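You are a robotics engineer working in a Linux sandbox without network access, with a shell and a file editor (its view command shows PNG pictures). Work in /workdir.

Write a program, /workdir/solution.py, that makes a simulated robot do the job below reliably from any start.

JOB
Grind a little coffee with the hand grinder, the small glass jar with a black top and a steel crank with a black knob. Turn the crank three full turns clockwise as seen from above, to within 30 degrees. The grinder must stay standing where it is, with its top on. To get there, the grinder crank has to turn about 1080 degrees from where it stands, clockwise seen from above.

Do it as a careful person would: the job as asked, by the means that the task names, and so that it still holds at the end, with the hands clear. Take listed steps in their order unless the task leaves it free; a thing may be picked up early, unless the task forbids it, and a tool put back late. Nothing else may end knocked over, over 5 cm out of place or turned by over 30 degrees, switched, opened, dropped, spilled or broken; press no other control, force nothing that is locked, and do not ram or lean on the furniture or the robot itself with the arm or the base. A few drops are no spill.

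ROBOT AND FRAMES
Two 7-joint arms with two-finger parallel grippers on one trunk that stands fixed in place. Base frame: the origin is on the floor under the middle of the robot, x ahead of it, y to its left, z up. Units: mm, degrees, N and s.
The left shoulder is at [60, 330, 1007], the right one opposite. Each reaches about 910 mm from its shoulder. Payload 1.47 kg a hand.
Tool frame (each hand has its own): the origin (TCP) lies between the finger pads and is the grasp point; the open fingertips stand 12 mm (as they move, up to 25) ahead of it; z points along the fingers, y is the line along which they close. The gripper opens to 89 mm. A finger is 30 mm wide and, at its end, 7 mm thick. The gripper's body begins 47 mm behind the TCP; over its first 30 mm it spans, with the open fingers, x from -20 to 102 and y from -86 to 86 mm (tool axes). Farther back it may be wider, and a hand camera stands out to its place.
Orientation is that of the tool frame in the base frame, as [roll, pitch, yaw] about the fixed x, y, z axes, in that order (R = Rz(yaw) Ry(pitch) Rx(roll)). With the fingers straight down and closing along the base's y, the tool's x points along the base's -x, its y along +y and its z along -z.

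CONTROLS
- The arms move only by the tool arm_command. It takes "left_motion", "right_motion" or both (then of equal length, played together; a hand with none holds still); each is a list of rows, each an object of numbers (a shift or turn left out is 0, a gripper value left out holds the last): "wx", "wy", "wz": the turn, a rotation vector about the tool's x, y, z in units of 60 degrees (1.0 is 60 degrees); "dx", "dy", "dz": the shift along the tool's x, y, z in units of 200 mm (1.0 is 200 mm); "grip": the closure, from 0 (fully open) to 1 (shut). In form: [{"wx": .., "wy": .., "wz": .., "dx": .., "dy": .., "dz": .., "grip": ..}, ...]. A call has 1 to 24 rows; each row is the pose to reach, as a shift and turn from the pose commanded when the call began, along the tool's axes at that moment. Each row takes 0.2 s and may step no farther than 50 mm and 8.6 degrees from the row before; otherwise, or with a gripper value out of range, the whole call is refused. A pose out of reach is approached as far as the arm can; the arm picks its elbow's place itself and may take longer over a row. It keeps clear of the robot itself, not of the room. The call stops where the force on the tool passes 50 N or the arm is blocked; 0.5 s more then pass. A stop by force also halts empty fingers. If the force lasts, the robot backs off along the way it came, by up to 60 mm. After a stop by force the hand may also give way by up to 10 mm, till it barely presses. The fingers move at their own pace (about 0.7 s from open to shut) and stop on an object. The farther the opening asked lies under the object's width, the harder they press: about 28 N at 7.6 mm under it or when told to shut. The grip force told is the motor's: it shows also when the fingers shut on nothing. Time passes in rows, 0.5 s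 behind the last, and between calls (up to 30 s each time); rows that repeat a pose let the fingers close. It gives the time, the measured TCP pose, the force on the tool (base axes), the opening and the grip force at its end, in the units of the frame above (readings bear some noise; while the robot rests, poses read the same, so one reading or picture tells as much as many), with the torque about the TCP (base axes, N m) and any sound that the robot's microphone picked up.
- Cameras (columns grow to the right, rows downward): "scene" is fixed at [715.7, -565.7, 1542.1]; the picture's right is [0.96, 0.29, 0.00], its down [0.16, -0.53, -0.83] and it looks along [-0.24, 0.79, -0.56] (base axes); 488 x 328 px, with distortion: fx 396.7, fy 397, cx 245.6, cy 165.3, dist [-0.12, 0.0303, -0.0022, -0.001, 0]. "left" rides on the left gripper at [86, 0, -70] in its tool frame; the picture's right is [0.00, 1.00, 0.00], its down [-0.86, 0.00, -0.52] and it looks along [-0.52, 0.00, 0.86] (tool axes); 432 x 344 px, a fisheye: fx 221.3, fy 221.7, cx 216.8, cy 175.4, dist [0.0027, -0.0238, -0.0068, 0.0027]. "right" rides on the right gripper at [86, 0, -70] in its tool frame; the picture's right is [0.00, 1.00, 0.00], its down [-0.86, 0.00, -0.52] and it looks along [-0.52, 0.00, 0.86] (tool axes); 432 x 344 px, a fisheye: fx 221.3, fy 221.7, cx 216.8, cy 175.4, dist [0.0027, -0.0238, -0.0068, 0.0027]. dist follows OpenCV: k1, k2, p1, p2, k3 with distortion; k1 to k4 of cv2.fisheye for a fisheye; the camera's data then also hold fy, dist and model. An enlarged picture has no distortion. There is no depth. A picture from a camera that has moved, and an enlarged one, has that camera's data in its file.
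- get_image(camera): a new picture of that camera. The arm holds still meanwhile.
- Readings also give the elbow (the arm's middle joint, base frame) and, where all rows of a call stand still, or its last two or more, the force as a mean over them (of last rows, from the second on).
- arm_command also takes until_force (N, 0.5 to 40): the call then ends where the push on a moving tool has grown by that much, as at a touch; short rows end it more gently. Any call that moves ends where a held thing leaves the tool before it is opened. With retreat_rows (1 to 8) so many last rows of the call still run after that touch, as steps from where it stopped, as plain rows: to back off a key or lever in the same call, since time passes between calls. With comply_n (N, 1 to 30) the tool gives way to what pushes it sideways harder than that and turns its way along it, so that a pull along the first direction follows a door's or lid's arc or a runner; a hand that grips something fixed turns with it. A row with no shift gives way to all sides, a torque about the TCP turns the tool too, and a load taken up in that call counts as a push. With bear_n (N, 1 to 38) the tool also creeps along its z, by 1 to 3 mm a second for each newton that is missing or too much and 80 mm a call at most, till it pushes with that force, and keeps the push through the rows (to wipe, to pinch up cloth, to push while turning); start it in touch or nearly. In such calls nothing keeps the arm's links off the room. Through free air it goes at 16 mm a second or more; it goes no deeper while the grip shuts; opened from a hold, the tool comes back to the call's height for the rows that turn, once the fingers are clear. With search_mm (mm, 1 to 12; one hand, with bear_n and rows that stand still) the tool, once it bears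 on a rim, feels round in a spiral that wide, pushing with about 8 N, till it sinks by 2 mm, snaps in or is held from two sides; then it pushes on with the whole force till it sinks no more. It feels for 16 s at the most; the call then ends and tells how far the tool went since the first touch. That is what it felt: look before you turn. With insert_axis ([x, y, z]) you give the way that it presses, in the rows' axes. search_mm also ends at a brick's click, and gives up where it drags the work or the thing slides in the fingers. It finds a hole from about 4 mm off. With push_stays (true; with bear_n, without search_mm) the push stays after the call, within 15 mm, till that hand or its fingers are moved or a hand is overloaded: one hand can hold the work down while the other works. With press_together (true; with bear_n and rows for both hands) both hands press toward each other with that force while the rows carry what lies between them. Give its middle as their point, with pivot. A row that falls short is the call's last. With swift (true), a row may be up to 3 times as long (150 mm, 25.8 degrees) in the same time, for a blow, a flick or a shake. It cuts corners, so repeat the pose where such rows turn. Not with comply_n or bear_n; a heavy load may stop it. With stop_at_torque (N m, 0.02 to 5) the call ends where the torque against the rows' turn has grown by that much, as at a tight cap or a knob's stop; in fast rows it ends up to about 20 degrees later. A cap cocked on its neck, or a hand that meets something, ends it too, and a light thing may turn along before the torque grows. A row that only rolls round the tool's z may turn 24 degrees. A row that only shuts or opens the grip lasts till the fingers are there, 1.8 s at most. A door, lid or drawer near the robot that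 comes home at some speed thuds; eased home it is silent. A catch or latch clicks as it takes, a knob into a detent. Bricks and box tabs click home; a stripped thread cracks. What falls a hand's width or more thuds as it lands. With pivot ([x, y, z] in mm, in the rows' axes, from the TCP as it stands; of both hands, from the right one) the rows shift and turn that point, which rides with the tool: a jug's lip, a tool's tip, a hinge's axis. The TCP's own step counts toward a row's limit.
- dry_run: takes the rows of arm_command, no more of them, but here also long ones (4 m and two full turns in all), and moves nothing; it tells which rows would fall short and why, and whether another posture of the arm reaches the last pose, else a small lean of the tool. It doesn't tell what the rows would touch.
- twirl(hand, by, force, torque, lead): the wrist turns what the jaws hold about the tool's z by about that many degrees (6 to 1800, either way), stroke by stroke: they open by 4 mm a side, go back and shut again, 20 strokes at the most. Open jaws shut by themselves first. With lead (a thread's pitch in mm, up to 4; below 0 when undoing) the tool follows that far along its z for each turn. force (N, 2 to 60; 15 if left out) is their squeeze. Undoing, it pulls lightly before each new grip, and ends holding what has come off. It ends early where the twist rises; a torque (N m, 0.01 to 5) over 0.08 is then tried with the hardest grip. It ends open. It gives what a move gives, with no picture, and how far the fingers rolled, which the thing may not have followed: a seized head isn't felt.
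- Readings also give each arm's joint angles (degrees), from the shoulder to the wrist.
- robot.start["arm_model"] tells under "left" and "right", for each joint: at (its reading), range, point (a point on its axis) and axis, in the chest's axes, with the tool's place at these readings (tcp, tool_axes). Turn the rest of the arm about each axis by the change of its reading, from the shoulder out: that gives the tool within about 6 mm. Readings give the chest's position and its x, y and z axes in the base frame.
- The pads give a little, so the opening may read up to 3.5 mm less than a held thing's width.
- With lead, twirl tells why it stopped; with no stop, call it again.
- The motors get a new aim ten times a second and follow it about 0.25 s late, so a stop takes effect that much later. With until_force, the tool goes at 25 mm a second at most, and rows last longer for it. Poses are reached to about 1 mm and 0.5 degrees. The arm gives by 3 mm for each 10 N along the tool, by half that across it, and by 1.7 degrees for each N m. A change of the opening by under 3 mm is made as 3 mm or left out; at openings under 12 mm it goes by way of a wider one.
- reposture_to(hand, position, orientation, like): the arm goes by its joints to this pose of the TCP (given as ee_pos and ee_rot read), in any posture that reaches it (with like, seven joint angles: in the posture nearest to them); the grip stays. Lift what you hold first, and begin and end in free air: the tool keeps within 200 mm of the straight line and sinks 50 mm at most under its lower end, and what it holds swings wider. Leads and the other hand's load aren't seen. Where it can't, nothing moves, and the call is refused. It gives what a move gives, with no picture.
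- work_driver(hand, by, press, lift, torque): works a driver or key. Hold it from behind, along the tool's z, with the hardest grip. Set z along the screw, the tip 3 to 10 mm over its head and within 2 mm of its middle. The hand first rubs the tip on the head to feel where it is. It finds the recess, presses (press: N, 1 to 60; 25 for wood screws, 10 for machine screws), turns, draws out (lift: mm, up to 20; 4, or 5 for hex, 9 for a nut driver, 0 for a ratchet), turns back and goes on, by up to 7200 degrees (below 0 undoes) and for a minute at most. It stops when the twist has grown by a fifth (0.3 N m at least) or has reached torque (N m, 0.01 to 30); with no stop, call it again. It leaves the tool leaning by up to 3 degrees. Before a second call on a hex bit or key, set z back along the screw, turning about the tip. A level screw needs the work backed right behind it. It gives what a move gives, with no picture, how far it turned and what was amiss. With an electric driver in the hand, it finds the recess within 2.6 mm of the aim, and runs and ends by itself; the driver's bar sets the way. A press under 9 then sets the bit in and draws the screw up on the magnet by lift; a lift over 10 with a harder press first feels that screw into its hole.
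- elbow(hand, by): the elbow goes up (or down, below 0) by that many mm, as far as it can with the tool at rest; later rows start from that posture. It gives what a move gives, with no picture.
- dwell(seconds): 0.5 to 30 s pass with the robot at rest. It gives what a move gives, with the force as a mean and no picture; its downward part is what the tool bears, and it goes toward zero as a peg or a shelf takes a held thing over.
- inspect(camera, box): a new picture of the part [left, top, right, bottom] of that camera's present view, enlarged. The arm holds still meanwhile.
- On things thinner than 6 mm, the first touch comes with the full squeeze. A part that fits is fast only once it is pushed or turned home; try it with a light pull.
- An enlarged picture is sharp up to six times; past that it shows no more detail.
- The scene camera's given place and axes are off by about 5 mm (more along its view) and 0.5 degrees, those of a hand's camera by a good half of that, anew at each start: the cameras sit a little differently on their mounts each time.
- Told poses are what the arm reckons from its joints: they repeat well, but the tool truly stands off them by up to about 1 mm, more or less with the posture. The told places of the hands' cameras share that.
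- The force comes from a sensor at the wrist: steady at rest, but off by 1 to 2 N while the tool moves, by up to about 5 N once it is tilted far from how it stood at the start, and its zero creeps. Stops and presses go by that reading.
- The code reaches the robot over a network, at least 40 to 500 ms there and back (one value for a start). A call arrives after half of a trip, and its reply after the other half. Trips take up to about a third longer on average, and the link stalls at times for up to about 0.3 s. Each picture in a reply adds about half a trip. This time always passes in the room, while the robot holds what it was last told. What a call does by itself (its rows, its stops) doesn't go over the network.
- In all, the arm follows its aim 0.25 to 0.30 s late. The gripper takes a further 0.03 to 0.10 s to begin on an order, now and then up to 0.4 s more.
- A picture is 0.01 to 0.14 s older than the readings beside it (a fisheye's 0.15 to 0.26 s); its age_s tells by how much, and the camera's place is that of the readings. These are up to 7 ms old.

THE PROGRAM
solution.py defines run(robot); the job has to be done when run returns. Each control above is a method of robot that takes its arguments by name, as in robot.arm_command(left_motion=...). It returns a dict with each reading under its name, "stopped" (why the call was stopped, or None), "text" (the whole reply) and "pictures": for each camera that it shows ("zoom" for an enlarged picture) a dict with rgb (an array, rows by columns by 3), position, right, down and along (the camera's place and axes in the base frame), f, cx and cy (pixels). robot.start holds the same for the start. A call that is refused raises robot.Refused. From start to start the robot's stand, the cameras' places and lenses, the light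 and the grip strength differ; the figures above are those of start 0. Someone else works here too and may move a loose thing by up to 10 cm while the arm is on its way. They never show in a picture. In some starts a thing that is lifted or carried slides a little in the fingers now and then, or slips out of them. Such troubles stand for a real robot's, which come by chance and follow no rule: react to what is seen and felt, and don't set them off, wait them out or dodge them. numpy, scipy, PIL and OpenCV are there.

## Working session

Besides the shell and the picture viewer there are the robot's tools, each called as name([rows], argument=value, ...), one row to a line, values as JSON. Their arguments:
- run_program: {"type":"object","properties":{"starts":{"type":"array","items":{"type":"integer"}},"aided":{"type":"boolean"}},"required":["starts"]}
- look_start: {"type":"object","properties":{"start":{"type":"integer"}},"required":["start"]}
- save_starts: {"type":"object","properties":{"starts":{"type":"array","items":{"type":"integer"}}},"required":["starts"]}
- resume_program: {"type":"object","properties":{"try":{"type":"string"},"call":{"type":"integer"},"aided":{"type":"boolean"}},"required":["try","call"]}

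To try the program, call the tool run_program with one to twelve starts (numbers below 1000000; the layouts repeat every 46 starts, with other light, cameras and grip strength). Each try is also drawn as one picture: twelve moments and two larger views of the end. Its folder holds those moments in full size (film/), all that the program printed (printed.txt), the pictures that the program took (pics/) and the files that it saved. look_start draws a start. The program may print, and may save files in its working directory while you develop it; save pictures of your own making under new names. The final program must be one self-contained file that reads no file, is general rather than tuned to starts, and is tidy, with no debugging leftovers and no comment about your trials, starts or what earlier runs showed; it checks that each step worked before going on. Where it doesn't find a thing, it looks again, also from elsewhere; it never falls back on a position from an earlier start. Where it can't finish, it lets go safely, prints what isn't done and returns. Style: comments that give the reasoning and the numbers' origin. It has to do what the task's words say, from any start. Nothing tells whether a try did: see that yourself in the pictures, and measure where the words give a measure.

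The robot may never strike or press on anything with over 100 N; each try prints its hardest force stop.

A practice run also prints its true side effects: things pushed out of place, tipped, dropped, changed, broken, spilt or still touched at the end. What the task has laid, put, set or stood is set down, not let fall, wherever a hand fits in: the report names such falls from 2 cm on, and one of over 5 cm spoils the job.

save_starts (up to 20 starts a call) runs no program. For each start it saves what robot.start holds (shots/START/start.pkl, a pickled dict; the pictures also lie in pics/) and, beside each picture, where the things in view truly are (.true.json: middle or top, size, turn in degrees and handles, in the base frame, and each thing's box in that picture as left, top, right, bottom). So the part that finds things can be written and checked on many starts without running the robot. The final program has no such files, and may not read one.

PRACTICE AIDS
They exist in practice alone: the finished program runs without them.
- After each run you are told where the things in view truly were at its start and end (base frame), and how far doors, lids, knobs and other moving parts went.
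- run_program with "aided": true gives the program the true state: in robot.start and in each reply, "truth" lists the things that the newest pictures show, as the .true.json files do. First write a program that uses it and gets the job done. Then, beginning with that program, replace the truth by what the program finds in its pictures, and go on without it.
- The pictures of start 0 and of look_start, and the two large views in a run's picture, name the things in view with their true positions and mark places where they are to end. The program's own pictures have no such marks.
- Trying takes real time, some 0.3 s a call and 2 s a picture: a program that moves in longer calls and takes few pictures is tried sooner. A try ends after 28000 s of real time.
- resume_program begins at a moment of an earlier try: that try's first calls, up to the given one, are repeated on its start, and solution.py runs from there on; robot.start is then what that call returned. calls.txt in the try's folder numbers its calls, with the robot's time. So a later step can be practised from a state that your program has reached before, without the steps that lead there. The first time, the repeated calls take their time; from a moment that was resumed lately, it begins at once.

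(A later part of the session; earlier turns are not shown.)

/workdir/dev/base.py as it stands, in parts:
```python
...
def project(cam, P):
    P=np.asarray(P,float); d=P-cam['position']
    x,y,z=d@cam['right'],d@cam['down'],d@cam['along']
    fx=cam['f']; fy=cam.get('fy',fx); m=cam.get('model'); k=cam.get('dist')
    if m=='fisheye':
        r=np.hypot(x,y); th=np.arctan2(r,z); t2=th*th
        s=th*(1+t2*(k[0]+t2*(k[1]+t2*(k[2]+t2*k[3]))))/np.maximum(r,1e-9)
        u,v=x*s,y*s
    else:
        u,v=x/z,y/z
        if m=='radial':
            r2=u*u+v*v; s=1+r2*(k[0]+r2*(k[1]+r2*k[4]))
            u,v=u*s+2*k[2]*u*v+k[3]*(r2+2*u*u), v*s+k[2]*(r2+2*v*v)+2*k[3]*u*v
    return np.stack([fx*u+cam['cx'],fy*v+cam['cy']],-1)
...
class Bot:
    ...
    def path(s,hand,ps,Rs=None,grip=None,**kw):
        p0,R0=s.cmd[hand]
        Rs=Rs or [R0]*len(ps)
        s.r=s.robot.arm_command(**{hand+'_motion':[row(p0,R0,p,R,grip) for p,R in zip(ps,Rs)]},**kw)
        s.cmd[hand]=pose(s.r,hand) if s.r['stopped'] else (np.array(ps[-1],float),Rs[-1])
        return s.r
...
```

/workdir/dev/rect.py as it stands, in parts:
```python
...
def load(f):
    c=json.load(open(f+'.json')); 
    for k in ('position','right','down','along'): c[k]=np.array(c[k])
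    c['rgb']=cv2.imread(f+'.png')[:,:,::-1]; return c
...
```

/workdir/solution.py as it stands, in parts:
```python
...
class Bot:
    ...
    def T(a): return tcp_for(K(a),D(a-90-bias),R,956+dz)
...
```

run_program(starts=[0,1,2,6,8,10,12,13,14,17,18,20], aided=true)

```text
start 0: the program ran to its end; ended at 71 s after 40 calls; force stops 0; side effects: none; picture: runs/008_start0/film.png
truly, at the start (base frame, mm): grinder crank middle [723.0, 3.0, 963.0], turned to -0.0 degrees (shut 0.0, open 360.0)
truly, at the end (base frame, mm): grinder crank middle [621.0, 101.0, 963.0], turned to -543.7 degrees (shut 0.0, open 360.0); coffee grinder middle [670.0, 50.0, 906.0], turned -90.0 degrees; grinder jar middle [670.0, 50.0, 836.0], turned -90.0 degrees; rice cooker plug middle [875.0, -200.0, 839.0], turned -90.0 degrees; wooden board middle [920.0, 70.0, 806.0], turned -90.0 degrees; rice cooker cord middle [941.0, 9.0, 808.0]
truly, parts that move: grinder crank turns from 0 (shut) to 360 (open) degrees: -0 at the start, -543.7 to -0 on the way, -543.7 at the end; stove knob turns from 0 (shut) to 160 (open) degrees: 0 at the start, 0 to 0 on the way, 0 at the end; rice cooker lid turns from 0 (shut) to 86 (open) degrees: 86 at the start, 86 to 86 on the way, 86 at the end
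[ 25. -19.  -0. 137.  -0.  17.   0.] [22.6, -19.0, 2.0, 137.2, 1.8, 16.8, -1.4]
err [ 7.  2. -7.] bias 0 None [0, -4, -4, -4, 0, 3, 0, -4, -4] [('crank', -543.7, [670.0, 50.0, 941.0], None, None), ('inder', None, [670.0, 50.0, 906.0], -90.0, 0), ('r jar', None, [670.0, 50.0, 836.0], -90.0, 0)]

start 1: the program ran to its end; ended at 68 s after 42 calls; force stops 0; side effects: none; picture: runs/008_start1/film.png
truly, at the start (base frame, mm): grinder crank middle [773.0, -47.0, 963.0], turned to -0.0 degrees (shut 0.0, open 360.0)
truly, at the end (base frame, mm): grinder crank middle [729.0, 70.0, 963.0], turned to -594.9 degrees (shut 0.0, open 360.0); coffee grinder middle [720.0, 0.0, 906.0], turned -90.0 degrees; grinder jar middle [720.0, 0.0, 836.0], turned -90.0 degrees; rice cooker plug middle [925.0, -250.0, 839.0], turned -90.0 degrees; wooden board middle [970.0, 20.0, 806.0], turned -90.0 degrees; rice cooker cord middle [991.0, -41.0, 808.0]
truly, parts that move: grinder crank turns from 0 (shut) to 360 (open) degrees: -0 at the start, -594.9 to -0 on the way, -594.9 at the end; stove knob turns from 0 (shut) to 160 (open) degrees: 0 at the start, 0 to 0 on the way, 0 at the end; rice cooker lid turns from 0 (shut) to 86 (open) degrees: 86 at the start, 86 to 86 on the way, 86 at the end
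[ 26.  -6.   1. 125.   0.  16.  -0.] [32.0, -5.9, -5.4, 124.7, -1.7, 16.1, 1.4]
err [-3. -6.  7.] bias 10 None [5, 7, 7, 4, -2, -2, 4, 7, 7, 5] [('crank', -594.9, [720.0, 0.0, 941.0], None, None), ('inder', None, [720.0, 0.0, 906.0], -90.0, 0), ('r jar', None, [720.0, 0.0, 836.0], -90.0, 0)]

start 2: the program ran to its end; ended at 75 s after 40 calls; force stops 0; side effects: none; picture: runs/008_start2/film.png
truly, at the start (base frame, mm): grinder crank middle [773.0, 52.0, 963.0], turned to -0.0 degrees (shut 0.0, open 360.0)
truly, at the end (base frame, mm): grinder crank middle [670.0, 149.0, 963.0], turned to -542.3 degrees (shut 0.0, open 360.0); coffee grinder middle [720.0, 100.0, 906.0], turned -90.0 degrees; grinder jar middle [720.0, 100.0, 836.0], turned -90.0 degrees; rice cooker plug middle [925.0, -150.0, 839.0], turned -90.0 degrees; wooden board middle [970.0, 120.0, 806.0], turned -90.0 degrees; rice cooker cord middle [991.0, 59.0, 808.0]
truly, parts that move: grinder crank turns from 0 (shut) to 360 (open) degrees: -0 at the start, -542.3 to -0 on the way, -542.3 at the end; stove knob turns from 0 (shut) to 160 (open) degrees: 0 at the start, 0 to 0 on the way, 0 at the end; rice cooker lid turns from 0 (shut) to 86 (open) degrees: 86 at the start, 86 to 86 on the way, 86 at the end
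[ 21. -13.  -2. 132.  -1.  16.   1.] [18.6, -13.4, 0.6, 132.0, 0.4, 16.6, -0.3]
err [1. 7. 0.] bias 0 None [-2, -5, -3, 2, 4, 4, -2, -4, -2] [('crank', -542.3, [720.0, 100.0, 941.0], None, None), ('inder', None, [720.0, 100.0, 906.0], -90.0, 0), ('r jar', None, [720.0, 100.0, 836.0], -90.0, 0)]

start 6: the program ran to its end; ended at 71 s after 46 calls; force stops 0; side effects: none; picture: runs/008_start6/film.png
truly, at the start (base frame, mm): grinder crank middle [773.0, -47.0, 963.0], turned to -0.0 degrees (shut 0.0, open 360.0)
truly, at the end (base frame, mm): grinder crank middle [770.0, -51.0, 963.0], turned to -723.3 degrees (shut 0.0, open 360.0); coffee grinder middle [720.0, 0.0, 906.0], turned -90.0 degrees; grinder jar middle [720.0, 0.0, 836.0], turned -90.0 degrees; rice cooker plug middle [925.0, -250.0, 839.0], turned -90.0 degrees; wooden board middle [970.0, 20.0, 806.0], turned -90.0 degrees; rice cooker cord middle [991.0, -41.0, 808.0]
truly, parts that move: grinder crank turns from 0 (shut) to 360 (open) degrees: -0 at the start, -723.3 to -0 on the way, -723.3 at the end; stove knob turns from 0 (shut) to 160 (open) degrees: 0 at the start, 0 to 0 on the way, 0 at the end; rice cooker lid turns from 0 (shut) to 86 (open) degrees: 86 at the start, 86 to 86 on the way, 86 at the end
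[ 26.  -6.   1. 125.   0.  16.  -0.] [24.7, -6.0, 1.9, 124.8, 0.5, 16.0, -0.3]
err [-0. -7.  0.] bias 0 None [0, 4, 4, 1, -4, -3, 1, 5, 5, 2, -5, -3] [('crank', -723.3, [720.0, 0.0, 941.0], None, None), ('inder', None, [720.0, 0.0, 906.0], -90.0, 0), ('r jar', None, [720.0, 0.0, 836.0], -90.0, 0)]

start 8: the program ran to its end; ended at 63 s after 36 calls; force stops 0; side effects: none; picture: runs/008_start8/film.png
truly, at the start (base frame, mm): grinder crank middle [823.0, 2.0, 963.0], turned to -0.0 degrees (shut 0.0, open 360.0)
truly, at the end (base frame, mm): grinder crank middle [760.0, -20.0, 963.0], turned to -416.3 degrees (shut 0.0, open 360.0); coffee grinder middle [770.0, 50.0, 906.0], turned -90.0 degrees; grinder jar middle [770.0, 50.0, 836.0], turned -90.0 degrees; rice cooker plug middle [975.0, -200.0, 839.0], turned -90.0 degrees; wooden board middle [1020.0, 70.0, 806.0], turned -90.0 degrees; rice cooker cord middle [1041.0, 9.0, 808.0]
truly, parts that move: grinder crank turns from 0 (shut) to 360 (open) degrees: -0 at the start, -416.3 to -0 on the way, -416.3 at the end; stove knob turns from 0 (shut) to 160 (open) degrees: 0 at the start, 0 to 0 on the way, 0 at the end; rice cooker lid turns from 0 (shut) to 86 (open) degrees: 86 at the start, 86 to 86 on the way, 86 at the end
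[ 23.  -1.  -2. 119.  -0.  17.   0.] [20.1, -1.2, 1.4, 119.5, 0.6, 16.7, -0.6]
err [-1.  7.  7.] bias 0 None [3, -2, 0, 6, 8, 6, 4] [('crank', -416.3, [770.0, 50.0, 941.0], None, None), ('inder', None, [770.0, 50.0, 906.0], -90.0, 0), ('r jar', None, [770.0, 50.0, 836.0], -90.0, 0)]

start 10: the program ran to its end; ended at 66 s after 36 calls; force stops 0; side effects: none; picture: runs/008_start10/film.png
truly, at the start (base frame, mm): grinder crank middle [723.0, 3.0, 963.0], turned to -0.0 degrees (shut 0.0, open 360.0); coffee grinder middle [670.0, 50.0, 906.0], turned -90.0 degrees
truly, at the end (base frame, mm): grinder crank middle [669.0, -21.0, 963.0], turned to -407.5 degrees (shut 0.0, open 360.0); coffee grinder middle [671.0, 50.0, 906.0], turned -92.0 degrees; grinder jar middle [671.0, 50.0, 836.0], turned -92.0 degrees; rice cooker plug middle [875.0, -200.0, 839.0], turned -90.0 degrees; wooden board middle [920.0, 70.0, 806.0], turned -90.0 degrees; rice cooker cord middle [941.0, 9.0, 808.0]
truly, parts that move: grinder crank turns from 0 (shut) to 360 (open) degrees: -0 at the start, -416.7 to -0 on the way, -407.5 at the end; stove knob turns from 0 (shut) to 160 (open) degrees: 0 at the start, 0 to 0 on the way, 0 at the end; rice cooker lid turns from 0 (shut) to 86 (open) degrees: 86 at the start, 86 to 86 on the way, 86 at the end
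[ 25. -19.  -0. 137.  -0.  17.   0.] [24.4, -18.9, 0.3, 137.0, 0.6, 17.2, -0.5]
err [ 5.  5. -7.] bias 0 None [1, -1, -2, 0, 4, 6, 3] [('crank', -407.5, [671.0, 50.0, 941.0], None, None), ('inder', None, [671.0, 50.0, 906.0], -92.0, 0), ('r jar', None, [671.0, 50.0, 836.0], -92.0, 0)]

start 12: the program ran to its end; ended at 69 s after 40 calls; force stops 0; side effects: none; picture: runs/008_start12/film.png
truly, at the start (base frame, mm): grinder crank middle [773.0, 52.0, 963.0], turned to -0.0 degrees (shut 0.0, open 360.0)
truly, at the end (base frame, mm): grinder crank middle [671.0, 151.0, 963.0], turned to -543.9 degrees (shut 0.0, open 360.0); coffee grinder middle [720.0, 100.0, 906.0], turned -90.0 degrees; grinder jar middle [720.0, 100.0, 836.0], turned -90.0 degrees; rice cooker plug middle [925.0, -150.0, 839.0], turned -90.0 degrees; wooden board middle [970.0, 120.0, 806.0], turned -90.0 degrees; rice cooker cord middle [991.0, 59.0, 808.0]
truly, parts that move: grinder crank turns from 0 (shut) to 360 (open) degrees: -0 at the start, -543.9 to -0 on the way, -543.9 at the end; stove knob turns from 0 (shut) to 160 (open) degrees: 0 at the start, 0 to 0 on the way, 0 at the end; rice cooker lid turns from 0 (shut) to 86 (open) degrees: 86 at the start, 86 to 86 on the way, 86 at the end
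[ 21. -13.  -2. 132.  -1.  16.   1.] [23.4, -13.4, -4.2, 132.2, -2.9, 16.0, 2.2]
err [6. 3. 0.] bias 0 None [3, -1, -4, -3, 1, 4, 3, -1, -4] [('crank', -543.9, [720.0, 100.0, 941.0], None, None), ('inder', None, [720.0, 100.0, 906.0], -90.0, 0), ('r jar', None, [720.0, 100.0, 836.0], -90.0, 0)]

start 13: the program ran to its end; ended at 61 s after 38 calls; force stops 0; side effects: none; picture: runs/008_start13/film.png
truly, at the start (base frame, mm): grinder crank middle [823.0, 3.0, 963.0], turned to -0.0 degrees (shut 0.0, open 360.0)
truly, at the end (base frame, mm): grinder crank middle [701.0, 32.0, 963.0], turned to -483.3 degrees (shut 0.0, open 360.0); coffee grinder middle [770.0, 50.0, 906.0], turned -90.0 degrees; grinder jar middle [770.0, 50.0, 836.0], turned -90.0 degrees; rice cooker plug middle [975.0, -200.0, 839.0], turned -90.0 degrees; wooden board middle [1020.0, 70.0, 806.0], turned -90.0 degrees; rice cooker cord middle [1041.0, 9.0, 808.0]
truly, parts that move: grinder crank turns from 0 (shut) to 360 (open) degrees: -0 at the start, -483.3 to -0 on the way, -483.3 at the end; stove knob turns from 0 (shut) to 160 (open) degrees: 0 at the start, 0 to 0 on the way, 0 at the end; rice cooker lid turns from 0 (shut) to 86 (open) degrees: 86 at the start, 86 to 86 on the way, 86 at the end
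[ 23.  -1.  -2. 119.  -0.  17.   0.] [18.5, -1.3, 3.0, 119.5, 0.3, 16.6, -0.1]
err [-4.  6.  7.] bias 10 None [0, -3, 1, 8, 7, 4, 0, -3] [('crank', -483.3, [770.0, 50.0, 941.0], None, None), ('inder', None, [770.0, 50.0, 906.0], -90.0, 0), ('r jar', None, [770.0, 50.0, 836.0], -90.0, 0)]

start 14: the program ran to its end; ended at 73 s after 46 calls; force stops 0; side effects: none; picture: runs/008_start14/film.png
truly, at the start (base frame, mm): grinder crank middle [773.0, 3.0, 963.0], turned to -0.0 degrees (shut 0.0, open 360.0)
truly, at the end (base frame, mm): grinder crank middle [776.0, 7.0, 963.0], turned to -715.0 degrees (shut 0.0, open 360.0); coffee grinder middle [720.0, 50.0, 906.0], turned -91.0 degrees; grinder jar middle [720.0, 50.0, 836.0], turned -91.0 degrees; rice cooker plug middle [925.0, -200.0, 839.0], turned -90.0 degrees; wooden board middle [970.0, 70.0, 806.0], turned -90.0 degrees; rice cooker cord middle [991.0, 9.0, 808.0]
truly, parts that move: grinder crank turns from 0 (shut) to 360 (open) degrees: -0 at the start, -715 to -0 on the way, -715 at the end; stove knob turns from 0 (shut) to 160 (open) degrees: 0 at the start, 0 to 0 on the way, 0 at the end; rice cooker lid turns from 0 (shut) to 86 (open) degrees: 86 at the start, 86 to 86 on the way, 86 at the end
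[ 24. -10.  -1. 129.  -0.  16.   0.] [26.1, -9.9, -3.1, 128.8, -0.8, 16.1, 0.3]
err [ 3.  6. -7.] bias 0 None [0, -6, -5, -1, 2, 4, -2, -6, -5, -1, 2, 5] [('crank', -715.0, [720.0, 50.0, 941.0], None, None), ('inder', None, [720.0, 50.0, 906.0], -91.0, 0), ('r jar', None, [720.0, 50.0, 836.0], -91.0, 0)]

start 17: the program ran to its end; ended at 51 s after 36 calls; force stops 0; side effects: none; picture: runs/008_start17/film.png
truly, at the start (base frame, mm): grinder crank middle [773.0, 52.0, 963.0], turned to -0.0 degrees (shut 0.0, open 360.0)
truly, at the end (base frame, mm): grinder crank middle [698.0, 32.0, 963.0], turned to -425.7 degrees (shut 0.0, open 360.0); coffee grinder middle [720.0, 100.0, 906.0], turned -90.0 degrees; grinder jar middle [720.0, 100.0, 836.0], turned -90.0 degrees; rice cooker plug middle [925.0, -150.0, 839.0], turned -90.0 degrees; wooden board middle [970.0, 120.0, 806.0], turned -90.0 degrees; rice cooker cord middle [991.0, 59.0, 808.0]
truly, parts that move: grinder crank turns from 0 (shut) to 360 (open) degrees: -0 at the start, -425.7 to -0 on the way, -425.7 at the end; stove knob turns from 0 (shut) to 160 (open) degrees: 0 at the start, 0 to 0 on the way, 0 at the end; rice cooker lid turns from 0 (shut) to 86 (open) degrees: 86 at the start, 86 to 86 on the way, 86 at the end
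[ 21. -13.  -2. 132.  -1.  16.   1.] [17.6, -13.5, 1.6, 132.2, 0.8, 16.4, -0.4]
err [-7.  3.  0.] bias 0 None [-6, -2, 4, 4, 3, -2, -6] [('crank', -425.7, [720.0, 100.0, 941.0], None, None), ('inder', None, [720.0, 100.0, 906.0], -90.0, 0), ('r jar', None, [720.0, 100.0, 836.0], -90.0, 0)]

start 18: the program ran to its end; ended at 89 s after 44 calls; force stops 0; side effects: none; picture: runs/008_start18/film.png
truly, at the start (base frame, mm): grinder crank middle [823.0, 2.0, 963.0], turned to -0.0 degrees (shut 0.0, open 360.0)
truly, at the end (base frame, mm): grinder crank middle [838.0, 69.0, 963.0], turned to -661.7 degrees (shut 0.0, open 360.0); coffee grinder middle [770.0, 50.0, 906.0], turned -91.0 degrees; grinder jar middle [770.0, 50.0, 836.0], turned -91.0 degrees; rice cooker plug middle [975.0, -200.0, 839.0], turned -90.0 degrees; wooden board middle [1020.0, 70.0, 806.0], turned -90.0 degrees; rice cooker cord middle [1041.0, 9.0, 808.0]
truly, parts that move: grinder crank turns from 0 (shut) to 360 (open) degrees: -0 at the start, -661.7 to -0 on the way, -661.7 at the end; stove knob turns from 0 (shut) to 160 (open) degrees: 0 at the start, 0 to 0 on the way, 0 at the end; rice cooker lid turns from 0 (shut) to 86 (open) degrees: 86 at the start, 86 to 86 on the way, 86 at the end
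[ 23.  -1.  -2. 119.  -0.  17.   0.] [20.6, -1.1, 0.9, 119.2, 0.3, 17.0, -0.4]
err [-5. -5. -7.] bias 10 None [-7, 4, 4, 1, -2, -6, -7, 4, 4, 2, -2] [('crank', -661.7, [770.0, 50.0, 941.0], None, None), ('inder', None, [770.0, 50.0, 906.0], -91.0, 0), ('r jar', None, [770.0, 50.0, 836.0], -91.0, 0)]

start 20: the program ran to its end; ended at 52 s after 36 calls; force stops 0; side effects: none; picture: runs/008_start20/film.png
truly, at the start (base frame, mm): grinder crank middle [723.0, 2.0, 963.0], turned to -0.0 degrees (shut 0.0, open 360.0)
truly, at the end (base frame, mm): grinder crank middle [644.0, -16.0, 963.0], turned to -429.1 degrees (shut 0.0, open 360.0); coffee grinder middle [670.0, 50.0, 906.0], turned -91.0 degrees; grinder jar middle [670.0, 50.0, 836.0], turned -91.0 degrees; rice cooker plug middle [875.0, -200.0, 839.0], turned -90.0 degrees; wooden board middle [920.0, 70.0, 806.0], turned -90.0 degrees; rice cooker cord middle [941.0, 9.0, 808.0]
truly, parts that move: grinder crank turns from 0 (shut) to 360 (open) degrees: -0 at the start, -429.1 to -0 on the way, -429.1 at the end; stove knob turns from 0 (shut) to 160 (open) degrees: 0 at the start, 0 to 0 on the way, 0 at the end; rice cooker lid turns from 0 (shut) to 86 (open) degrees: 86 at the start, 86 to 86 on the way, 86 at the end
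[ 25. -19.  -0. 137.  -0.  17.   0.] [23.1, -19.1, 1.6, 137.4, 1.4, 16.6, -1.1]
err [-5.  5. -7.] bias 10 None [-10, -4, 2, 4, 4, 1, -9] [('crank', -429.1, [670.0, 50.0, 941.0], None, None), ('inder', None, [670.0, 50.0, 906.0], -91.0, 0), ('r jar', None, [670.0, 50.0, 836.0], -91.0, 0)]
```

```bash
cd /workdir; cat > dev/vision.py <<'E'
import cv2
import numpy as np
from scipy.spatial.transform import Rotation

UP = np.array([0.0, 0.0, 1.0])
RINGS = ((0.0, 41.0), (-35.0, 36.0), (-80.0, 38.0))
CRANK_R = 86.0
KNOB_R = 13.5
KNOB_UP = 35.0
FINGER_OUTLINE = ([-36, -35, -12, -5, 16, 17, 25], [300, 65, 25, 14, 14, 7, 7])

def heading(degrees):
    a = np.radians(degrees)
    return np.stack([np.cos(a), np.sin(a), np.zeros_like(a)], -1)

def unit(v):
    return v / np.linalg.norm(v, axis=-1, keepdims=True)

def tool_pose(reading, hand):
    turn = Rotation.from_euler("xyz", reading[hand + "_ee_rot"], degrees=True)
    return np.array(reading[hand + "_ee_pos"], float), turn.as_matrix()

class View:
    def __init__(self, picture, tool=None):
        self.cam = picture
        self.eye = np.asarray(picture["position"], float)
        self.axes = np.array([picture[k] for k in ("right", "down", "along")], float)
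        self.tool = tool
        light = cv2.GaussianBlur(picture["rgb"].astype(np.float32), (0, 0), 0.7).max(2)
        self.log = np.log(light + 10)

    def pixels(self, points):
        x, y, z = np.moveaxis((points - self.eye) @ self.axes.T, -1, 0)
        off_axis = np.arctan2(np.hypot(x, y), z)
        k = self.cam["dist"]
        if self.cam["model"] == "fisheye":
            t = off_axis ** 2
            s = off_axis * (1 + t * (k[0] + t * (k[1] + t * (k[2] + t * k[3]))))
            s /= np.maximum(np.hypot(x, y), 1e-9)
            u, v = x * s, y * s
        else:
            x, y = x / np.maximum(z, 1), y / np.maximum(z, 1)
            t = x * x + y * y
            s = 1 + t * (k[0] + t * (k[1] + t * k[4]))
            u = x * s + 2 * k[2] * x * y + k[3] * (t + 2 * x * x)
            v = y * s + 2 * k[3] * x * y + k[2] * (t + 2 * y * y)
        u = u * self.cam["f"] + self.cam["cx"]
        v = v * self.cam["fy"] + self.cam["cy"]
        rows, cols = self.log.shape
        seen = (off_axis < np.radians(55)) & (u > 1) & (u < cols - 2) & (v > 1) & (v < rows - 2)
        return u, v, seen

    def behind_fingers(self, points):
        if self.tool is None:
            return np.zeros(points.shape[:-1], bool)
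        tcp, axes = self.tool
        eye = (self.eye - tcp) @ axes
        ray = (points - self.eye) @ axes
        hit = eye + ray * ((15 - eye[0]) / np.minimum(ray[..., :1], -1e-6))
        half = np.interp(hit[..., 2] - 5, *FINGER_OUTLINE, right=-99) + 5
        return abs(hit[..., 1]) < half

    def behind_top(self, points, lid, rings=RINGS):
        ray = points - self.eye
        hidden = np.zeros(points.shape[:-1], bool)
        for height, radius in rings:
            t = (lid[..., 2:] + height - self.eye[2]) / np.minimum(ray[..., 2:], -1e-6)
            miss = (self.eye + ray * t - lid)[..., :2]
            hidden |= (miss ** 2).sum(-1) < radius ** 2
        return hidden

    def sample(self, points):
        u, v, seen = self.pixels(points)
        value = map_coordinates(self.log, [v, u], order=1, mode="nearest")
        return value, seen & ~self.behind_fingers(points)

    def edge(self, inner, outer, lid):
        dark, seen_in = self.sample(inner)
        light, seen_out = self.sample(outer)
        seen = seen_in & seen_out & ~self.behind_top(outer, lid)
        return (np.tanh((light - dark) / 0.7) * seen).sum(-1), seen.sum(-1)

    def top_edge(self, lids, band, n=24):
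        lids = lids[:, None]
        spokes = heading(np.arange(n) * 360 / n)
        inner, outer = (np.concatenate([spokes * (r + side * band) + UP * h for h, r in RINGS]) for side in (-1, 1))
        total, count = self.edge(lids + inner, lids + outer, lids)
        return total / n, count / n

    def knob_edge(self, lid, angles, band, n=24):
        knobs = (lid + CRANK_R * heading(angles) + KNOB_UP * UP)[:, None]
        sight = unit(knobs - self.eye)
        across = unit(np.cross(sight, self.axes[1]))
        c, s, _ = heading(np.arange(n) * 360 / n).T[..., None]
        spokes = c * across + s * np.cross(sight, across)
        total, count = self.edge(knobs + spokes * (KNOB_R - band), knobs + spokes * (KNOB_R + band), lid)
        return total / n, count / n

from scipy.ndimage import map_coordinates

def grid(middle, reach, step):
    sides = [m + np.arange(-(r // step), r // step + 1) * step for m, r in zip(middle, reach)]
    return np.stack(np.meshgrid(*sides), -1).reshape(-1, 3)

def mean_edge(parts, prior=0.15):
    total, count = np.sum(parts, axis=0)
    return total / (count + prior * len(parts))

def top_scores(views, lids, band, n=24):
    chunks = np.array_split(lids, len(lids) // 4000 + 1)
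    return np.concatenate([mean_edge([v.top_edge(c, band, n) for v in views]) for c in chunks])

def fit_top(views, guess, reach, steps=(8, 4, 2, 1)):
    lid = np.asarray(guess, float); reach=np.array(reach,float); free=reach>0
    for step in steps:
        lids = grid(lid, reach, step)
        scores = top_scores(views, lids, max(step, 2.5))
        lid = lids[scores.argmax()]
        reach = 2 * step * free
    return lid, scores.max()
E
cat > /tmp/t1.py <<'E'
import sys,glob,pickle,time,json; sys.path.insert(0,'dev')
from vision import *
np.set_printoptions(precision=1,suppress=True,linewidth=200)
for s in range(34):
    d=pickle.load(open(f'shots/{s}/start.pkl','rb'))
    t=[t for t in json.load(open(f'shots/{s}/pics/000_scene.true.json'))['things'] if 'crank' in t['name']][0]
    P=np.array(t['pivot'])-[0,0,4]
    views=[View(p) for p in d['pictures'].values()]
    t0=time.time()
    lids=grid([690,0,950],[230,350,100],12)
    sc=top_scores(views,lids,10,12)
    i=sc.argmax(); far=np.linalg.norm(lids-lids[i],axis=1)>70
    j=np.where(far,sc,-9).argmax()
    l,f=fit_top(views,lids[i],[12,12,12],(6,3))
    print(s,len(lids),lids[i]-P,'%.2f'%sc[i],'second',lids[j]-P,'%.2f'%sc[j],'fit',l-P,'%.2f'%f,'t %.1f'%(time.time()-t0),[float(mean_edge([v.top_edge(l[None],5)])[0].round(2)) for v in views])
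E
python3 /tmp/t1.py
```

```text
0 39117 [-4. -2.  1.] 0.68 second [ -4.  -2. -71.] 0.62 fit [-4. -2.  1.] 0.45 t 1.8 [0.71, 0.43, 0.6]
1 39117 [ -6.   0. -11.] 0.65 second [ 18.   0. -83.] 0.54 fit [-9. -3. -8.] 0.42 t 1.8 [0.73, 0.47, 0.49]
2 39117 [ -6.  -4. -47.] 0.58 second [ 6. -4. 25.] 0.40 fit [-12.  -7. -38.] 0.38 t 1.7 [0.68, 0.32, 0.51]
3 39117 [ 4. -2.  1.] 0.67 second [ 16.  -2. -71.] 0.60 fit [1. 1. 1.] 0.44 t 1.9 [0.69, 0.5, 0.57]
4 39117 [  6.  -2. -59.] 0.62 second [ -6. -14.  13.] 0.51 fit [  6.  -2. -53.] 0.33 t 1.7 [0.51, 0.38, 0.5]
5 39117 [  8.  -2. -11.] 0.62 second [  8.  -2. -83.] 0.55 fit [ 2. -2. -2.] 0.45 t 1.7 [0.72, 0.34, 0.61]
6 39117 [-6.  0.  1.] 0.72 second [  6.   0. -71.] 0.67 fit [ 0.  0. -2.] 0.48 t 1.7 [0.71, 0.59, 0.57]
7 39117 [  6.  -4. -71.] 0.68 second [-6. -4.  1.] 0.66 fit [  3.  -1. -56.] 0.36 t 1.8 [0.5, 0.49, 0.51]
8 39117 [  4.  -2. -11.] 0.62 second [  4.  -2. -83.] 0.56 fit [ 4. -2. -5.] 0.40 t 1.8 [0.7, 0.3, 0.55]
9 39117 [ -6.  -2. -35.] 0.67 second [-6. -2. 37.] 0.42 fit [ -3.  -2. -11.] 0.44 t 1.7 [0.72, 0.49, 0.51]
10 39117 [ -4.  -2. -35.] 0.69 second [-16.  -2.  37.] 0.40 fit [ -1.  -2. -23.] 0.42 t 1.4 [0.61, 0.49, 0.48]
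11 39117 [-6.  0.  1.] 0.69 second [  6.   0. -71.] 0.62 fit [-3.  0.  4.] 0.49 t 1.0 [0.72, 0.48, 0.61]
12 39117 [-18.  -4. -59.] 0.52 second [-18.  -4.  13.] 0.38 fit [-15. -10. -41.] 0.34 t 1.0 [0.65, 0.54, 0.16]
13 39117 [-8. -2.  1.] 0.56 second [  4.  -2. -71.] 0.52 fit [-5. -5.  7.] 0.38 t 1.0 [0.67, 0.26, 0.52]
14 39117 [  6.  -2. -71.] 0.64 second [-6. -2.  1.] 0.56 fit [  0.  -2. -56.] 0.34 t 1.0 [0.45, 0.44, 0.51]
15 39117 [-4. -2.  1.] 0.69 second [  8.  -2. -71.] 0.62 fit [2. 1. 1.] 0.45 t 1.0 [0.6, 0.55, 0.55]
16 39117 [ -6.   0. -23.] 0.66 second [ 30. -12. -83.] 0.40 fit [-18.   3. -32.] 0.34 t 1.0 [0.63, 0.32, 0.48]
17 39117 [ 6. -4.  1.] 0.59 second [  6.  -4. -71.] 0.56 fit [ 3. -1.  1.] 0.37 t 1.0 [0.71, 0.26, 0.49]
18 39117 [-8. -2.  1.] 0.71 second [ -8.  -2. -71.] 0.63 fit [-5. -2.  1.] 0.43 t 1.0 [0.71, 0.49, 0.55]
19 39117 [  6.  -2. -11.] 0.57 second [  6.  10. -83.] 0.53 fit [ 3.  1. -5.] 0.37 t 1.0 [0.68, 0.23, 0.62]
20 39117 [-4. -2.  1.] 0.75 second [ -4.  -2. -71.] 0.62 fit [-4. -2. -2.] 0.52 t 1.0 [0.78, 0.59, 0.62]
21 39117 [-6.  0.  1.] 0.67 second [  6.   0. -71.] 0.60 fit [ -6.  -3. -14.] 0.44 t 1.0 [0.73, 0.47, 0.5]
22 39117 [ -6.  -4. -59.] 0.59 second [-6. -4. 13.] 0.53 fit [ -3.  -4. -53.] 0.33 t 1.0 [0.52, 0.38, 0.49]
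23 39117 [  4.  -2. -59.] 0.65 second [ 4. -2. 13.] 0.49 fit [ 10.  -2. -62.] 0.35 t 1.0 [0.42, 0.55, 0.5]
24 39117 [  6.  -2. -11.] 0.73 second [  6.  -2. -83.] 0.62 fit [ 0.  1. -2.] 0.49 t 1.0 [0.76, 0.52, 0.63]
25 39117 [-4. -2.  1.] 0.75 second [ -4.  -2. -71.] 0.64 fit [-1.  1. -2.] 0.50 t 1.0 [0.74, 0.6, 0.62]
26 39117 [  6.   0. -11.] 0.70 second [  6.   0. -83.] 0.57 fit [ 3.  0. -2.] 0.47 t 1.0 [0.72, 0.49, 0.6]
27 39117 [-30.   8. -35.] 0.60 second [  6. -16.  25.] 0.44 fit [-24.  11. -26.] 0.39 t 1.0 [0.71, 0.34, 0.38]
28 39117 [-8. -2.  1.] 0.70 second [ -8.  -2. -71.] 0.60 fit [-8.  1. -5.] 0.46 t 0.9 [0.74, 0.45, 0.58]
29 39117 [  6.  -2. -11.] 0.65 second [  6.  -2. -83.] 0.60 fit [ 3. -2. -5.] 0.41 t 1.0 [0.67, 0.36, 0.62]
30 39117 [-4. -2.  1.] 0.69 second [  8.  -2. -71.] 0.63 fit [ 2.  1. -5.] 0.45 t 0.9 [0.66, 0.56, 0.52]
31 39117 [  6.   0. -11.] 0.68 second [  6.   0. -83.] 0.60 fit [ 0. -3. -5.] 0.49 t 1.0 [0.69, 0.57, 0.59]
32 39117 [ -6.  -4. -47.] 0.68 second [-6. -4. 25.] 0.46 fit [ -6.  -1. -41.] 0.37 t 1.0 [0.47, 0.54, 0.51]
33 39117 [ -8.  -2. -47.] 0.65 second [ 4. -2. 25.] 0.51 fit [ -8.   1. -41.] 0.33 t 1.0 [0.47, 0.41, 0.49]
```

```bash
cd /workdir; python3 - <<'E'
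s=open('dev/vision.py').read()
s=s.replace("""        inner, outer = (np.concatenate([spokes * (r + side * band) + UP * h for h, r in RINGS]) for side in (-1, 1))
        total, count = self.edge(lids + inner, lids + outer, lids)
""","""        total, count = self.edge(lids + spokes * (41 - band), lids + spokes * (41 + band), lids)
""").replace("np.radians(55)","np.radians(58)")
open('dev/vision.py','w').write(s)
E
sed -i 's/top_scores(views,lids,10,12)/top_scores(views,lids,10,16)/' /tmp/t1.py; python3 /tmp/t1.py
```

```text
0 39117 [ -4.  -2. -83.] 0.65 second [-4. -2.  1.] 0.49 fit [ -4.  -5. -77.] 0.35 t 0.4 [0.53, 0.5, 0.46]
1 39117 [ -6.   0. -11.] 0.56 second [ -6.   0. -83.] 0.48 fit [-9. -6. -8.] 0.41 t 0.4 [0.73, 0.44, 0.28]
2 39117 [-18.  -4. -59.] 0.53 second [198. -16.   1.] 0.37 fit [-21. -10. -56.] 0.37 t 0.4 [0.67, 0.3, 0.45]
3 39117 [-20.  -2. -47.] 0.63 second [ 40.  10. -83.] 0.38 fit [-23.   4. -44.] 0.38 t 0.4 [0.69, 0.32, 0.46]
4 39117 [  6.  -2. -71.] 0.52 second [ 6. -2.  1.] 0.41 fit [  6.  -2. -68.] 0.31 t 0.4 [0.54, 0.26, 0.49]
5 39117 [ -4.  -2. -71.] 0.52 second [-4. -2.  1.] 0.45 fit [  2.  -2. -77.] 0.33 t 0.4 [0.4, 0.37, 0.51]
6 39117 [ -6.   0. -71.] 0.66 second [-6.  0.  1.] 0.56 fit [  0.   3. -74.] 0.38 t 0.4 [0.59, 0.51, 0.49]
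7 39117 [ -6.  -4. -71.] 0.69 second [-6. -4.  1.] 0.44 fit [  0.  -1. -74.] 0.39 t 0.4 [0.61, 0.52, 0.48]
8 39117 [  4.  -2. -83.] 0.54 second [  4.  -2. -11.] 0.45 fit [  4.  -2. -77.] 0.32 t 0.4 [0.43, 0.34, 0.51]
9 39117 [ -6.  -2. -71.] 0.56 second [-6. -2.  1.] 0.51 fit [ -3.  -2. -68.] 0.31 t 0.4 [0.38, 0.46, 0.47]
10 39117 [  8.  -2. -83.] 0.61 second [  8.  -2. -11.] 0.47 fit [  8.  -2. -83.] 0.37 t 0.4 [0.49, 0.49, 0.51]
11 39117 [ -6.   0. -71.] 0.65 second [-6.  0.  1.] 0.43 fit [ -3.   0. -68.] 0.38 t 0.4 [0.52, 0.55, 0.47]
12 39117 [-18.  -4. -59.] 0.59 second [198.   8.   1.] 0.39 fit [-21.  -7. -56.] 0.33 t 0.4 [0.67, 0.47, 0.19]
13 39117 [ -8.  -2. -71.] 0.50 second [-8. -2.  1.] 0.41 fit [ -8.  -5. -65.] 0.31 t 0.5 [0.56, 0.25, 0.48]
14 39117 [  6.  -2. -71.] 0.54 second [-6. -2.  1.] 0.40 fit [  0.  -5. -74.] 0.32 t 0.4 [0.46, 0.35, 0.52]
15 39117 [ -4.  -2. -71.] 0.59 second [-4. -2.  1.] 0.55 fit [ 14.   1. -86.] 0.32 t 0.4 [0.2, 0.59, 0.46]
16 39117 [-30.   0. -59.] 0.58 second [ 42.  12. -59.] 0.35 fit [-30.   6. -50.] 0.33 t 0.4 [0.64, 0.22, 0.42]
17 39117 [  6.  -4. -83.] 0.52 second [ -6.  -4. -11.] 0.43 fit [  6.  -4. -83.] 0.29 t 0.4 [0.46, 0.18, 0.51]
18 39117 [ -8.  -2. -71.] 0.61 second [-8. -2.  1.] 0.54 fit [  1.   1. -74.] 0.33 t 0.4 [0.41, 0.47, 0.48]
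19 39117 [  6.  -2. -83.] 0.48 second [ -6.  -2. -11.] 0.43 fit [  6.   1. -86.] 0.28 t 0.4 [0.38, 0.22, 0.52]
20 39117 [ -4.  -2. -11.] 0.60 second [ -4.  -2. -83.] 0.57 fit [-7. -2. -5.] 0.53 t 0.4 [0.76, 0.49, 0.59]
21 39117 [-18. -12. -47.] 0.60 second [-222.  264.  -71.] 0.38 fit [ -6.  -3. -68.] 0.32 t 0.4 [0.32, 0.47, 0.51]
22 39117 [ -6.  -4. -71.] 0.54 second [-6. -4.  1.] 0.41 fit [ -3.  -4. -77.] 0.29 t 0.4 [0.41, 0.31, 0.48]
23 39117 [ 16.  -2. -83.] 0.58 second [  4.  -2. -11.] 0.47 fit [ 10.  -2. -77.] 0.37 t 0.4 [0.42, 0.57, 0.48]
24 39117 [  6.  -2. -83.] 0.61 second [ -6.  -2. -11.] 0.56 fit [  0.   1. -80.] 0.38 t 0.4 [0.55, 0.49, 0.47]
25 39117 [ -4.  -2. -83.] 0.66 second [-4. -2.  1.] 0.57 fit [ -1.   1. -77.] 0.38 t 0.4 [0.48, 0.57, 0.52]
26 39117 [ -6.   0. -71.] 0.59 second [6. 0. 1.] 0.58 fit [  0.   0. -71.] 0.34 t 0.4 [0.41, 0.5, 0.5]
27 39117 [ -6.  -4. -83.] 0.51 second [ -6.  -4. -11.] 0.46 fit [-21.   8. -83.] 0.29 t 0.4 [0.47, 0.31, 0.32]
28 39117 [ -8.  -2. -71.] 0.59 second [-8. -2.  1.] 0.53 fit [ -8.  -2. -77.] 0.32 t 0.4 [0.49, 0.36, 0.48]
29 39117 [  6.  -2. -83.] 0.56 second [  6.  -2. -11.] 0.46 fit [  3.  -5. -83.] 0.34 t 0.4 [0.44, 0.54, 0.43]
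30 39117 [-4. -2.  1.] 0.59 second [ -4.  -2. -83.] 0.56 fit [-1.  1. -8.] 0.42 t 0.4 [0.7, 0.42, 0.52]
31 39117 [-18.   0. -59.] 0.63 second [-162.  -36.  109.] 0.40 fit [-21.   0. -56.] 0.36 t 0.4 [0.67, 0.32, 0.4]
32 39117 [ -6.  -4. -59.] 0.63 second [-6. -4. 13.] 0.36 fit [ -6.  -1. -62.] 0.36 t 0.4 [0.41, 0.57, 0.48]
33 39117 [ 16.  -2. -71.] 0.59 second [-8. -2.  1.] 0.50 fit [  4.   1. -68.] 0.31 t 0.4 [0.41, 0.49, 0.4]
```

```bash
cd /workdir; cat > /tmp/t2.py <<'E'
import sys,glob,pickle,time,json; sys.path.insert(0,'dev')
from vision import *
import vision
np.set_printoptions(precision=1,suppress=True,linewidth=200)
def ncc(self,lids,band,n=12):
    lids=lids[:,None]; spokes=heading(np.arange(n)*360/n)
    inner,outer=(np.concatenate([spokes*(r+side*band)+UP*h for h,r in RINGS]) for side in (-1,1))
    a,wa=self.sample(lids+inner); b,wb=self.sample(lids+outer); wb=wb&~self.behind_top(lids+outer,lids)
    na,nb=wa.sum(1)+1e-6,wb.sum(1)+1e-6
    ma,mb=(a*wa).sum(1)/na,(b*wb).sum(1)/nb
    va,vb=((a-ma[:,None])**2*wa).sum(1)/na,((b-mb[:,None])**2*wb).sum(1)/nb
    d=mb-ma
    return d/np.sqrt(d*d+2*(va+vb)+0.2)*wa.mean(1)
for s in range(34):
    d=pickle.load(open(f'shots/{s}/start.pkl','rb'))
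    t=[t for t in json.load(open(f'shots/{s}/pics/000_scene.true.json'))['things'] if 'crank' in t['name']][0]
    P=np.array(t['pivot'])-[0,0,4]
    views=[View(p) for p in d['pictures'].values()]
    t0=time.time()
    lids=grid([690,0,950],[230,350,100],12)
    sc=np.concatenate([np.mean([ncc(v,c,9) for v in views],0) for c in np.array_split(lids,10)])
    i=sc.argmax(); far=np.linalg.norm((lids-lids[i])[:,:2],axis=1)>70
    j=np.where(far,sc,-9).argmax()
    print(s,len(lids),lids[i]-P,'%.2f'%sc[i],'second',lids[j]-P,'%.2f'%sc[j],'t %.1f'%(time.time()-t0),[float(ncc(v,lids[i][None],9)[0].round(2)) for v in views])
E
python3 /tmp/t2.py
```

```text
0 39117 [-4. -2.  1.] 0.72 second [-88.  10. 109.] 0.36 t 1.0 [0.85, 0.49, 0.82]
1 39117 [ -6.   0. -23.] 0.68 second [-138.   48.  109.] 0.35 t 1.0 [0.69, 0.65, 0.7]
2 39117 [ -6.  -4. -35.] 0.61 second [-114.   -4.   85.] 0.39 t 1.0 [0.72, 0.38, 0.71]
3 39117 [  4.  -2. -47.] 0.74 second [-296.  -38.   13.] 0.34 t 0.9 [0.71, 0.74, 0.76]
4 39117 [  6.  -2. -59.] 0.65 second [-174.  -74.  109.] 0.38 t 1.0 [0.8, 0.49, 0.66]
5 39117 [  8.  -2. -11.] 0.66 second [ 188. -278.  -71.] 0.33 t 1.0 [0.75, 0.45, 0.79]
6 39117 [-6.  0.  1.] 0.74 second [  6. -96.  73.] 0.34 t 1.0 [0.77, 0.67, 0.78]
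7 39117 [  6.  -4. -47.] 0.74 second [-138.    8.  109.] 0.35 t 1.0 [0.74, 0.73, 0.77]
8 39117 [  4.  -2. -11.] 0.67 second [-8. 82. 85.] 0.40 t 1.0 [0.88, 0.4, 0.74]
9 39117 [ -6.  -2. -23.] 0.75 second [-162.   46.  109.] 0.38 t 1.0 [0.83, 0.7, 0.7]
10 39117 [  8.  -2. -59.] 0.75 second [-76. -38.  61.] 0.37 t 1.0 [0.75, 0.76, 0.75]
11 39117 [ -6.   0. -47.] 0.74 second [-138.   24.  109.] 0.39 t 1.0 [0.72, 0.77, 0.73]
12 39117 [ -6.  -4. -47.] 0.56 second [-150.   20.  109.] 0.39 t 1.0 [0.34, 0.71, 0.62]
13 39117 [-8. -2.  1.] 0.62 second [-152.   -2.   73.] 0.34 t 1.1 [0.81, 0.34, 0.71]
14 39117 [  6.  -2. -59.] 0.69 second [-90.  10.  85.] 0.45 t 1.0 [0.78, 0.61, 0.68]
15 39117 [-4. -2.  1.] 0.72 second [152. 202. -83.] 0.36 t 1.0 [0.77, 0.69, 0.69]
16 39117 [ -6.   0. -23.] 0.69 second [-78.  12.  37.] 0.34 t 1.0 [0.68, 0.71, 0.69]
17 39117 [  6.  -4. -47.] 0.64 second [-90.   8.  73.] 0.40 t 1.0 [0.75, 0.43, 0.74]
18 39117 [  4.  -2. -47.] 0.75 second [-104. -206.  109.] 0.30 t 1.0 [0.79, 0.69, 0.76]
19 39117 [  6.  -2. -11.] 0.62 second [-90.  22.  73.] 0.45 t 1.0 [0.87, 0.23, 0.77]
20 39117 [ -4.  -2. -11.] 0.82 second [-124.   34.  109.] 0.42 t 1.1 [0.91, 0.74, 0.83]
21 39117 [ -6.   0. -23.] 0.72 second [ 186. -276.  -83.] 0.34 t 1.1 [0.84, 0.68, 0.63]
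22 39117 [ -6.  -4. -47.] 0.65 second [  6.  92. -71.] 0.40 t 1.0 [0.71, 0.52, 0.73]
23 39117 [  4.  -2. -11.] 0.71 second [ 16.  70. 109.] 0.35 t 1.0 [0.71, 0.66, 0.75]
24 39117 [  6.  -2. -11.] 0.75 second [-138.   46.  109.] 0.47 t 1.0 [0.74, 0.71, 0.8]
25 39117 [ -4.  -2. -47.] 0.79 second [224. -86. -59.] 0.30 t 1.0 [0.82, 0.79, 0.77]
26 39117 [  6.   0. -59.] 0.74 second [162. 204. -59.] 0.32 t 1.0 [0.79, 0.73, 0.71]
27 39117 [-30.   8. -23.] 0.64 second [-258. -232.  -23.] 0.37 t 1.0 [0.64, 0.58, 0.71]
28 39117 [ -8.  -2. -11.] 0.75 second [148. 202. -59.] 0.31 t 1.0 [0.79, 0.69, 0.77]
29 39117 [  6.  -2. -59.] 0.71 second [ -30. -122.  109.] 0.37 t 1.1 [0.76, 0.61, 0.75]
30 39117 [-4. -2.  1.] 0.71 second [-136.   34.  109.] 0.29 t 1.0 [0.6, 0.71, 0.81]
31 39117 [ -6.   0. -11.] 0.73 second [-138.  -48.  109.] 0.51 t 1.0 [0.74, 0.67, 0.78]
32 39117 [ -6.  -4. -47.] 0.75 second [ 18.  68. 109.] 0.38 t 1.1 [0.7, 0.79, 0.75]
33 39117 [ -8.  -2. -47.] 0.70 second [-200.  -62.  109.] 0.43 t 1.0 [0.67, 0.67, 0.74]
```

```bash
cd /workdir; sed -e 's/^def ncc/RINGS=((0.,41.),(-35.,36.),(-70.,38.),(-100.,41.),(-133.,41.))\ndef ncc/' -e 's/behind_top(lids+outer,lids)/behind_top(lids+outer,lids,RINGS)/' /tmp/t2.py > /tmp/t3.py; python3 /tmp/t3.py
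```

```text
0 39117 [-4. -2.  1.] 0.74 second [140. 190. -23.] 0.27 t 1.9 [0.87, 0.55, 0.8]
1 39117 [-6.  0.  1.] 0.70 second [ 78. -24. -59.] 0.32 t 2.0 [0.63, 0.66, 0.82]
2 39117 [-6. -4.  1.] 0.62 second [-78. -16.  97.] 0.34 t 2.0 [0.75, 0.32, 0.8]
3 39117 [ 4. -2.  1.] 0.75 second [ 76. -14. -47.] 0.32 t 2.0 [0.74, 0.72, 0.8]
4 39117 [  6.  -2. -11.] 0.67 second [-174.  -74.  109.] 0.30 t 1.9 [0.86, 0.42, 0.74]
5 39117 [ 8. -2.  1.] 0.68 second [ 188. -278.  -11.] 0.28 t 1.9 [0.76, 0.47, 0.8]
6 39117 [-6.  0.  1.] 0.78 second [  18. -204.  109.] 0.30 t 1.9 [0.8, 0.74, 0.79]
7 39117 [-6. -4.  1.] 0.74 second [ -6. 104. -83.] 0.31 t 1.9 [0.8, 0.6, 0.81]
8 39117 [ 4. -2.  1.] 0.69 second [-164.   10.  109.] 0.33 t 1.9 [0.85, 0.49, 0.75]
9 39117 [-6. -2.  1.] 0.76 second [ 66.  10. -83.] 0.32 t 1.9 [0.79, 0.73, 0.76]
10 39117 [  8.  -2. -11.] 0.78 second [ 80. -14. -23.] 0.34 t 1.9 [0.75, 0.77, 0.82]
11 39117 [-6.  0.  1.] 0.76 second [-150.   24.  109.] 0.29 t 1.9 [0.79, 0.67, 0.83]
12 39117 [ -6.  -4. -11.] 0.56 second [-126.   32.  109.] 0.36 t 1.9 [0.44, 0.63, 0.62]
13 39117 [-8. -2.  1.] 0.62 second [ 16. 118. -83.] 0.39 t 1.9 [0.84, 0.3, 0.73]
14 39117 [ 6. -2.  1.] 0.67 second [-90.  10. 109.] 0.35 t 2.0 [0.84, 0.47, 0.72]
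15 39117 [-4. -2.  1.] 0.75 second [152. 202. -35.] 0.32 t 2.0 [0.73, 0.78, 0.74]
16 39117 [ -6.   0. -11.] 0.72 second [ 66.  12. -11.] 0.34 t 2.0 [0.72, 0.74, 0.72]
17 39117 [ 6. -4.  1.] 0.68 second [-78.   8.  85.] 0.36 t 1.9 [0.87, 0.37, 0.79]
18 39117 [-8. -2.  1.] 0.78 second [ 88. -14. -83.] 0.30 t 2.0 [0.8, 0.76, 0.76]
19 39117 [  6.  -2. -11.] 0.63 second [-90.  22. 109.] 0.40 t 1.9 [0.78, 0.3, 0.82]
20 39117 [-4. -2.  1.] 0.80 second [-124.   34.  109.] 0.32 t 2.0 [0.78, 0.8, 0.82]
21 39117 [-6.  0.  1.] 0.79 second [ 90. -24. -71.] 0.29 t 2.0 [0.87, 0.73, 0.77]
22 39117 [-6. -4.  1.] 0.67 second [  6. 104. -83.] 0.39 t 1.9 [0.79, 0.41, 0.81]
23 39117 [ 4. -2.  1.] 0.75 second [16. 94. 97.] 0.28 t 2.3 [0.79, 0.73, 0.74]
24 39117 [  6.  -2. -11.] 0.78 second [-138.   46.  109.] 0.38 t 2.6 [0.74, 0.76, 0.84]
25 39117 [-4. -2.  1.] 0.81 second [ 92. -14. -59.] 0.27 t 2.4 [0.86, 0.78, 0.8]
26 39117 [6. 0. 1.] 0.80 second [ 78. -24. -59.] 0.31 t 3.3 [0.81, 0.74, 0.84]
27 39117 [-6. -4.  1.] 0.65 second [-258. -232.  -23.] 0.35 t 3.4 [0.85, 0.34, 0.77]
28 39117 [-8. -2.  1.] 0.78 second [ 76.  22. -83.] 0.29 t 3.1 [0.84, 0.71, 0.8]
29 39117 [  6.  -2. -11.] 0.73 second [ 18.  94. -83.] 0.30 t 3.1 [0.81, 0.55, 0.83]
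30 39117 [  8.  -2. -11.] 0.75 second [-208. -242.  -71.] 0.26 t 3.4 [0.74, 0.71, 0.8]
31 39117 [ -6.   0. -11.] 0.77 second [-138.  -48.  109.] 0.43 t 3.2 [0.8, 0.71, 0.79]
32 39117 [-6. -4. 13.] 0.77 second [ 18.  80. 109.] 0.31 t 2.8 [0.87, 0.64, 0.79]
33 39117 [-8. -2.  1.] 0.73 second [ 64. -14. -47.] 0.35 t 3.2 [0.74, 0.67, 0.77]
```

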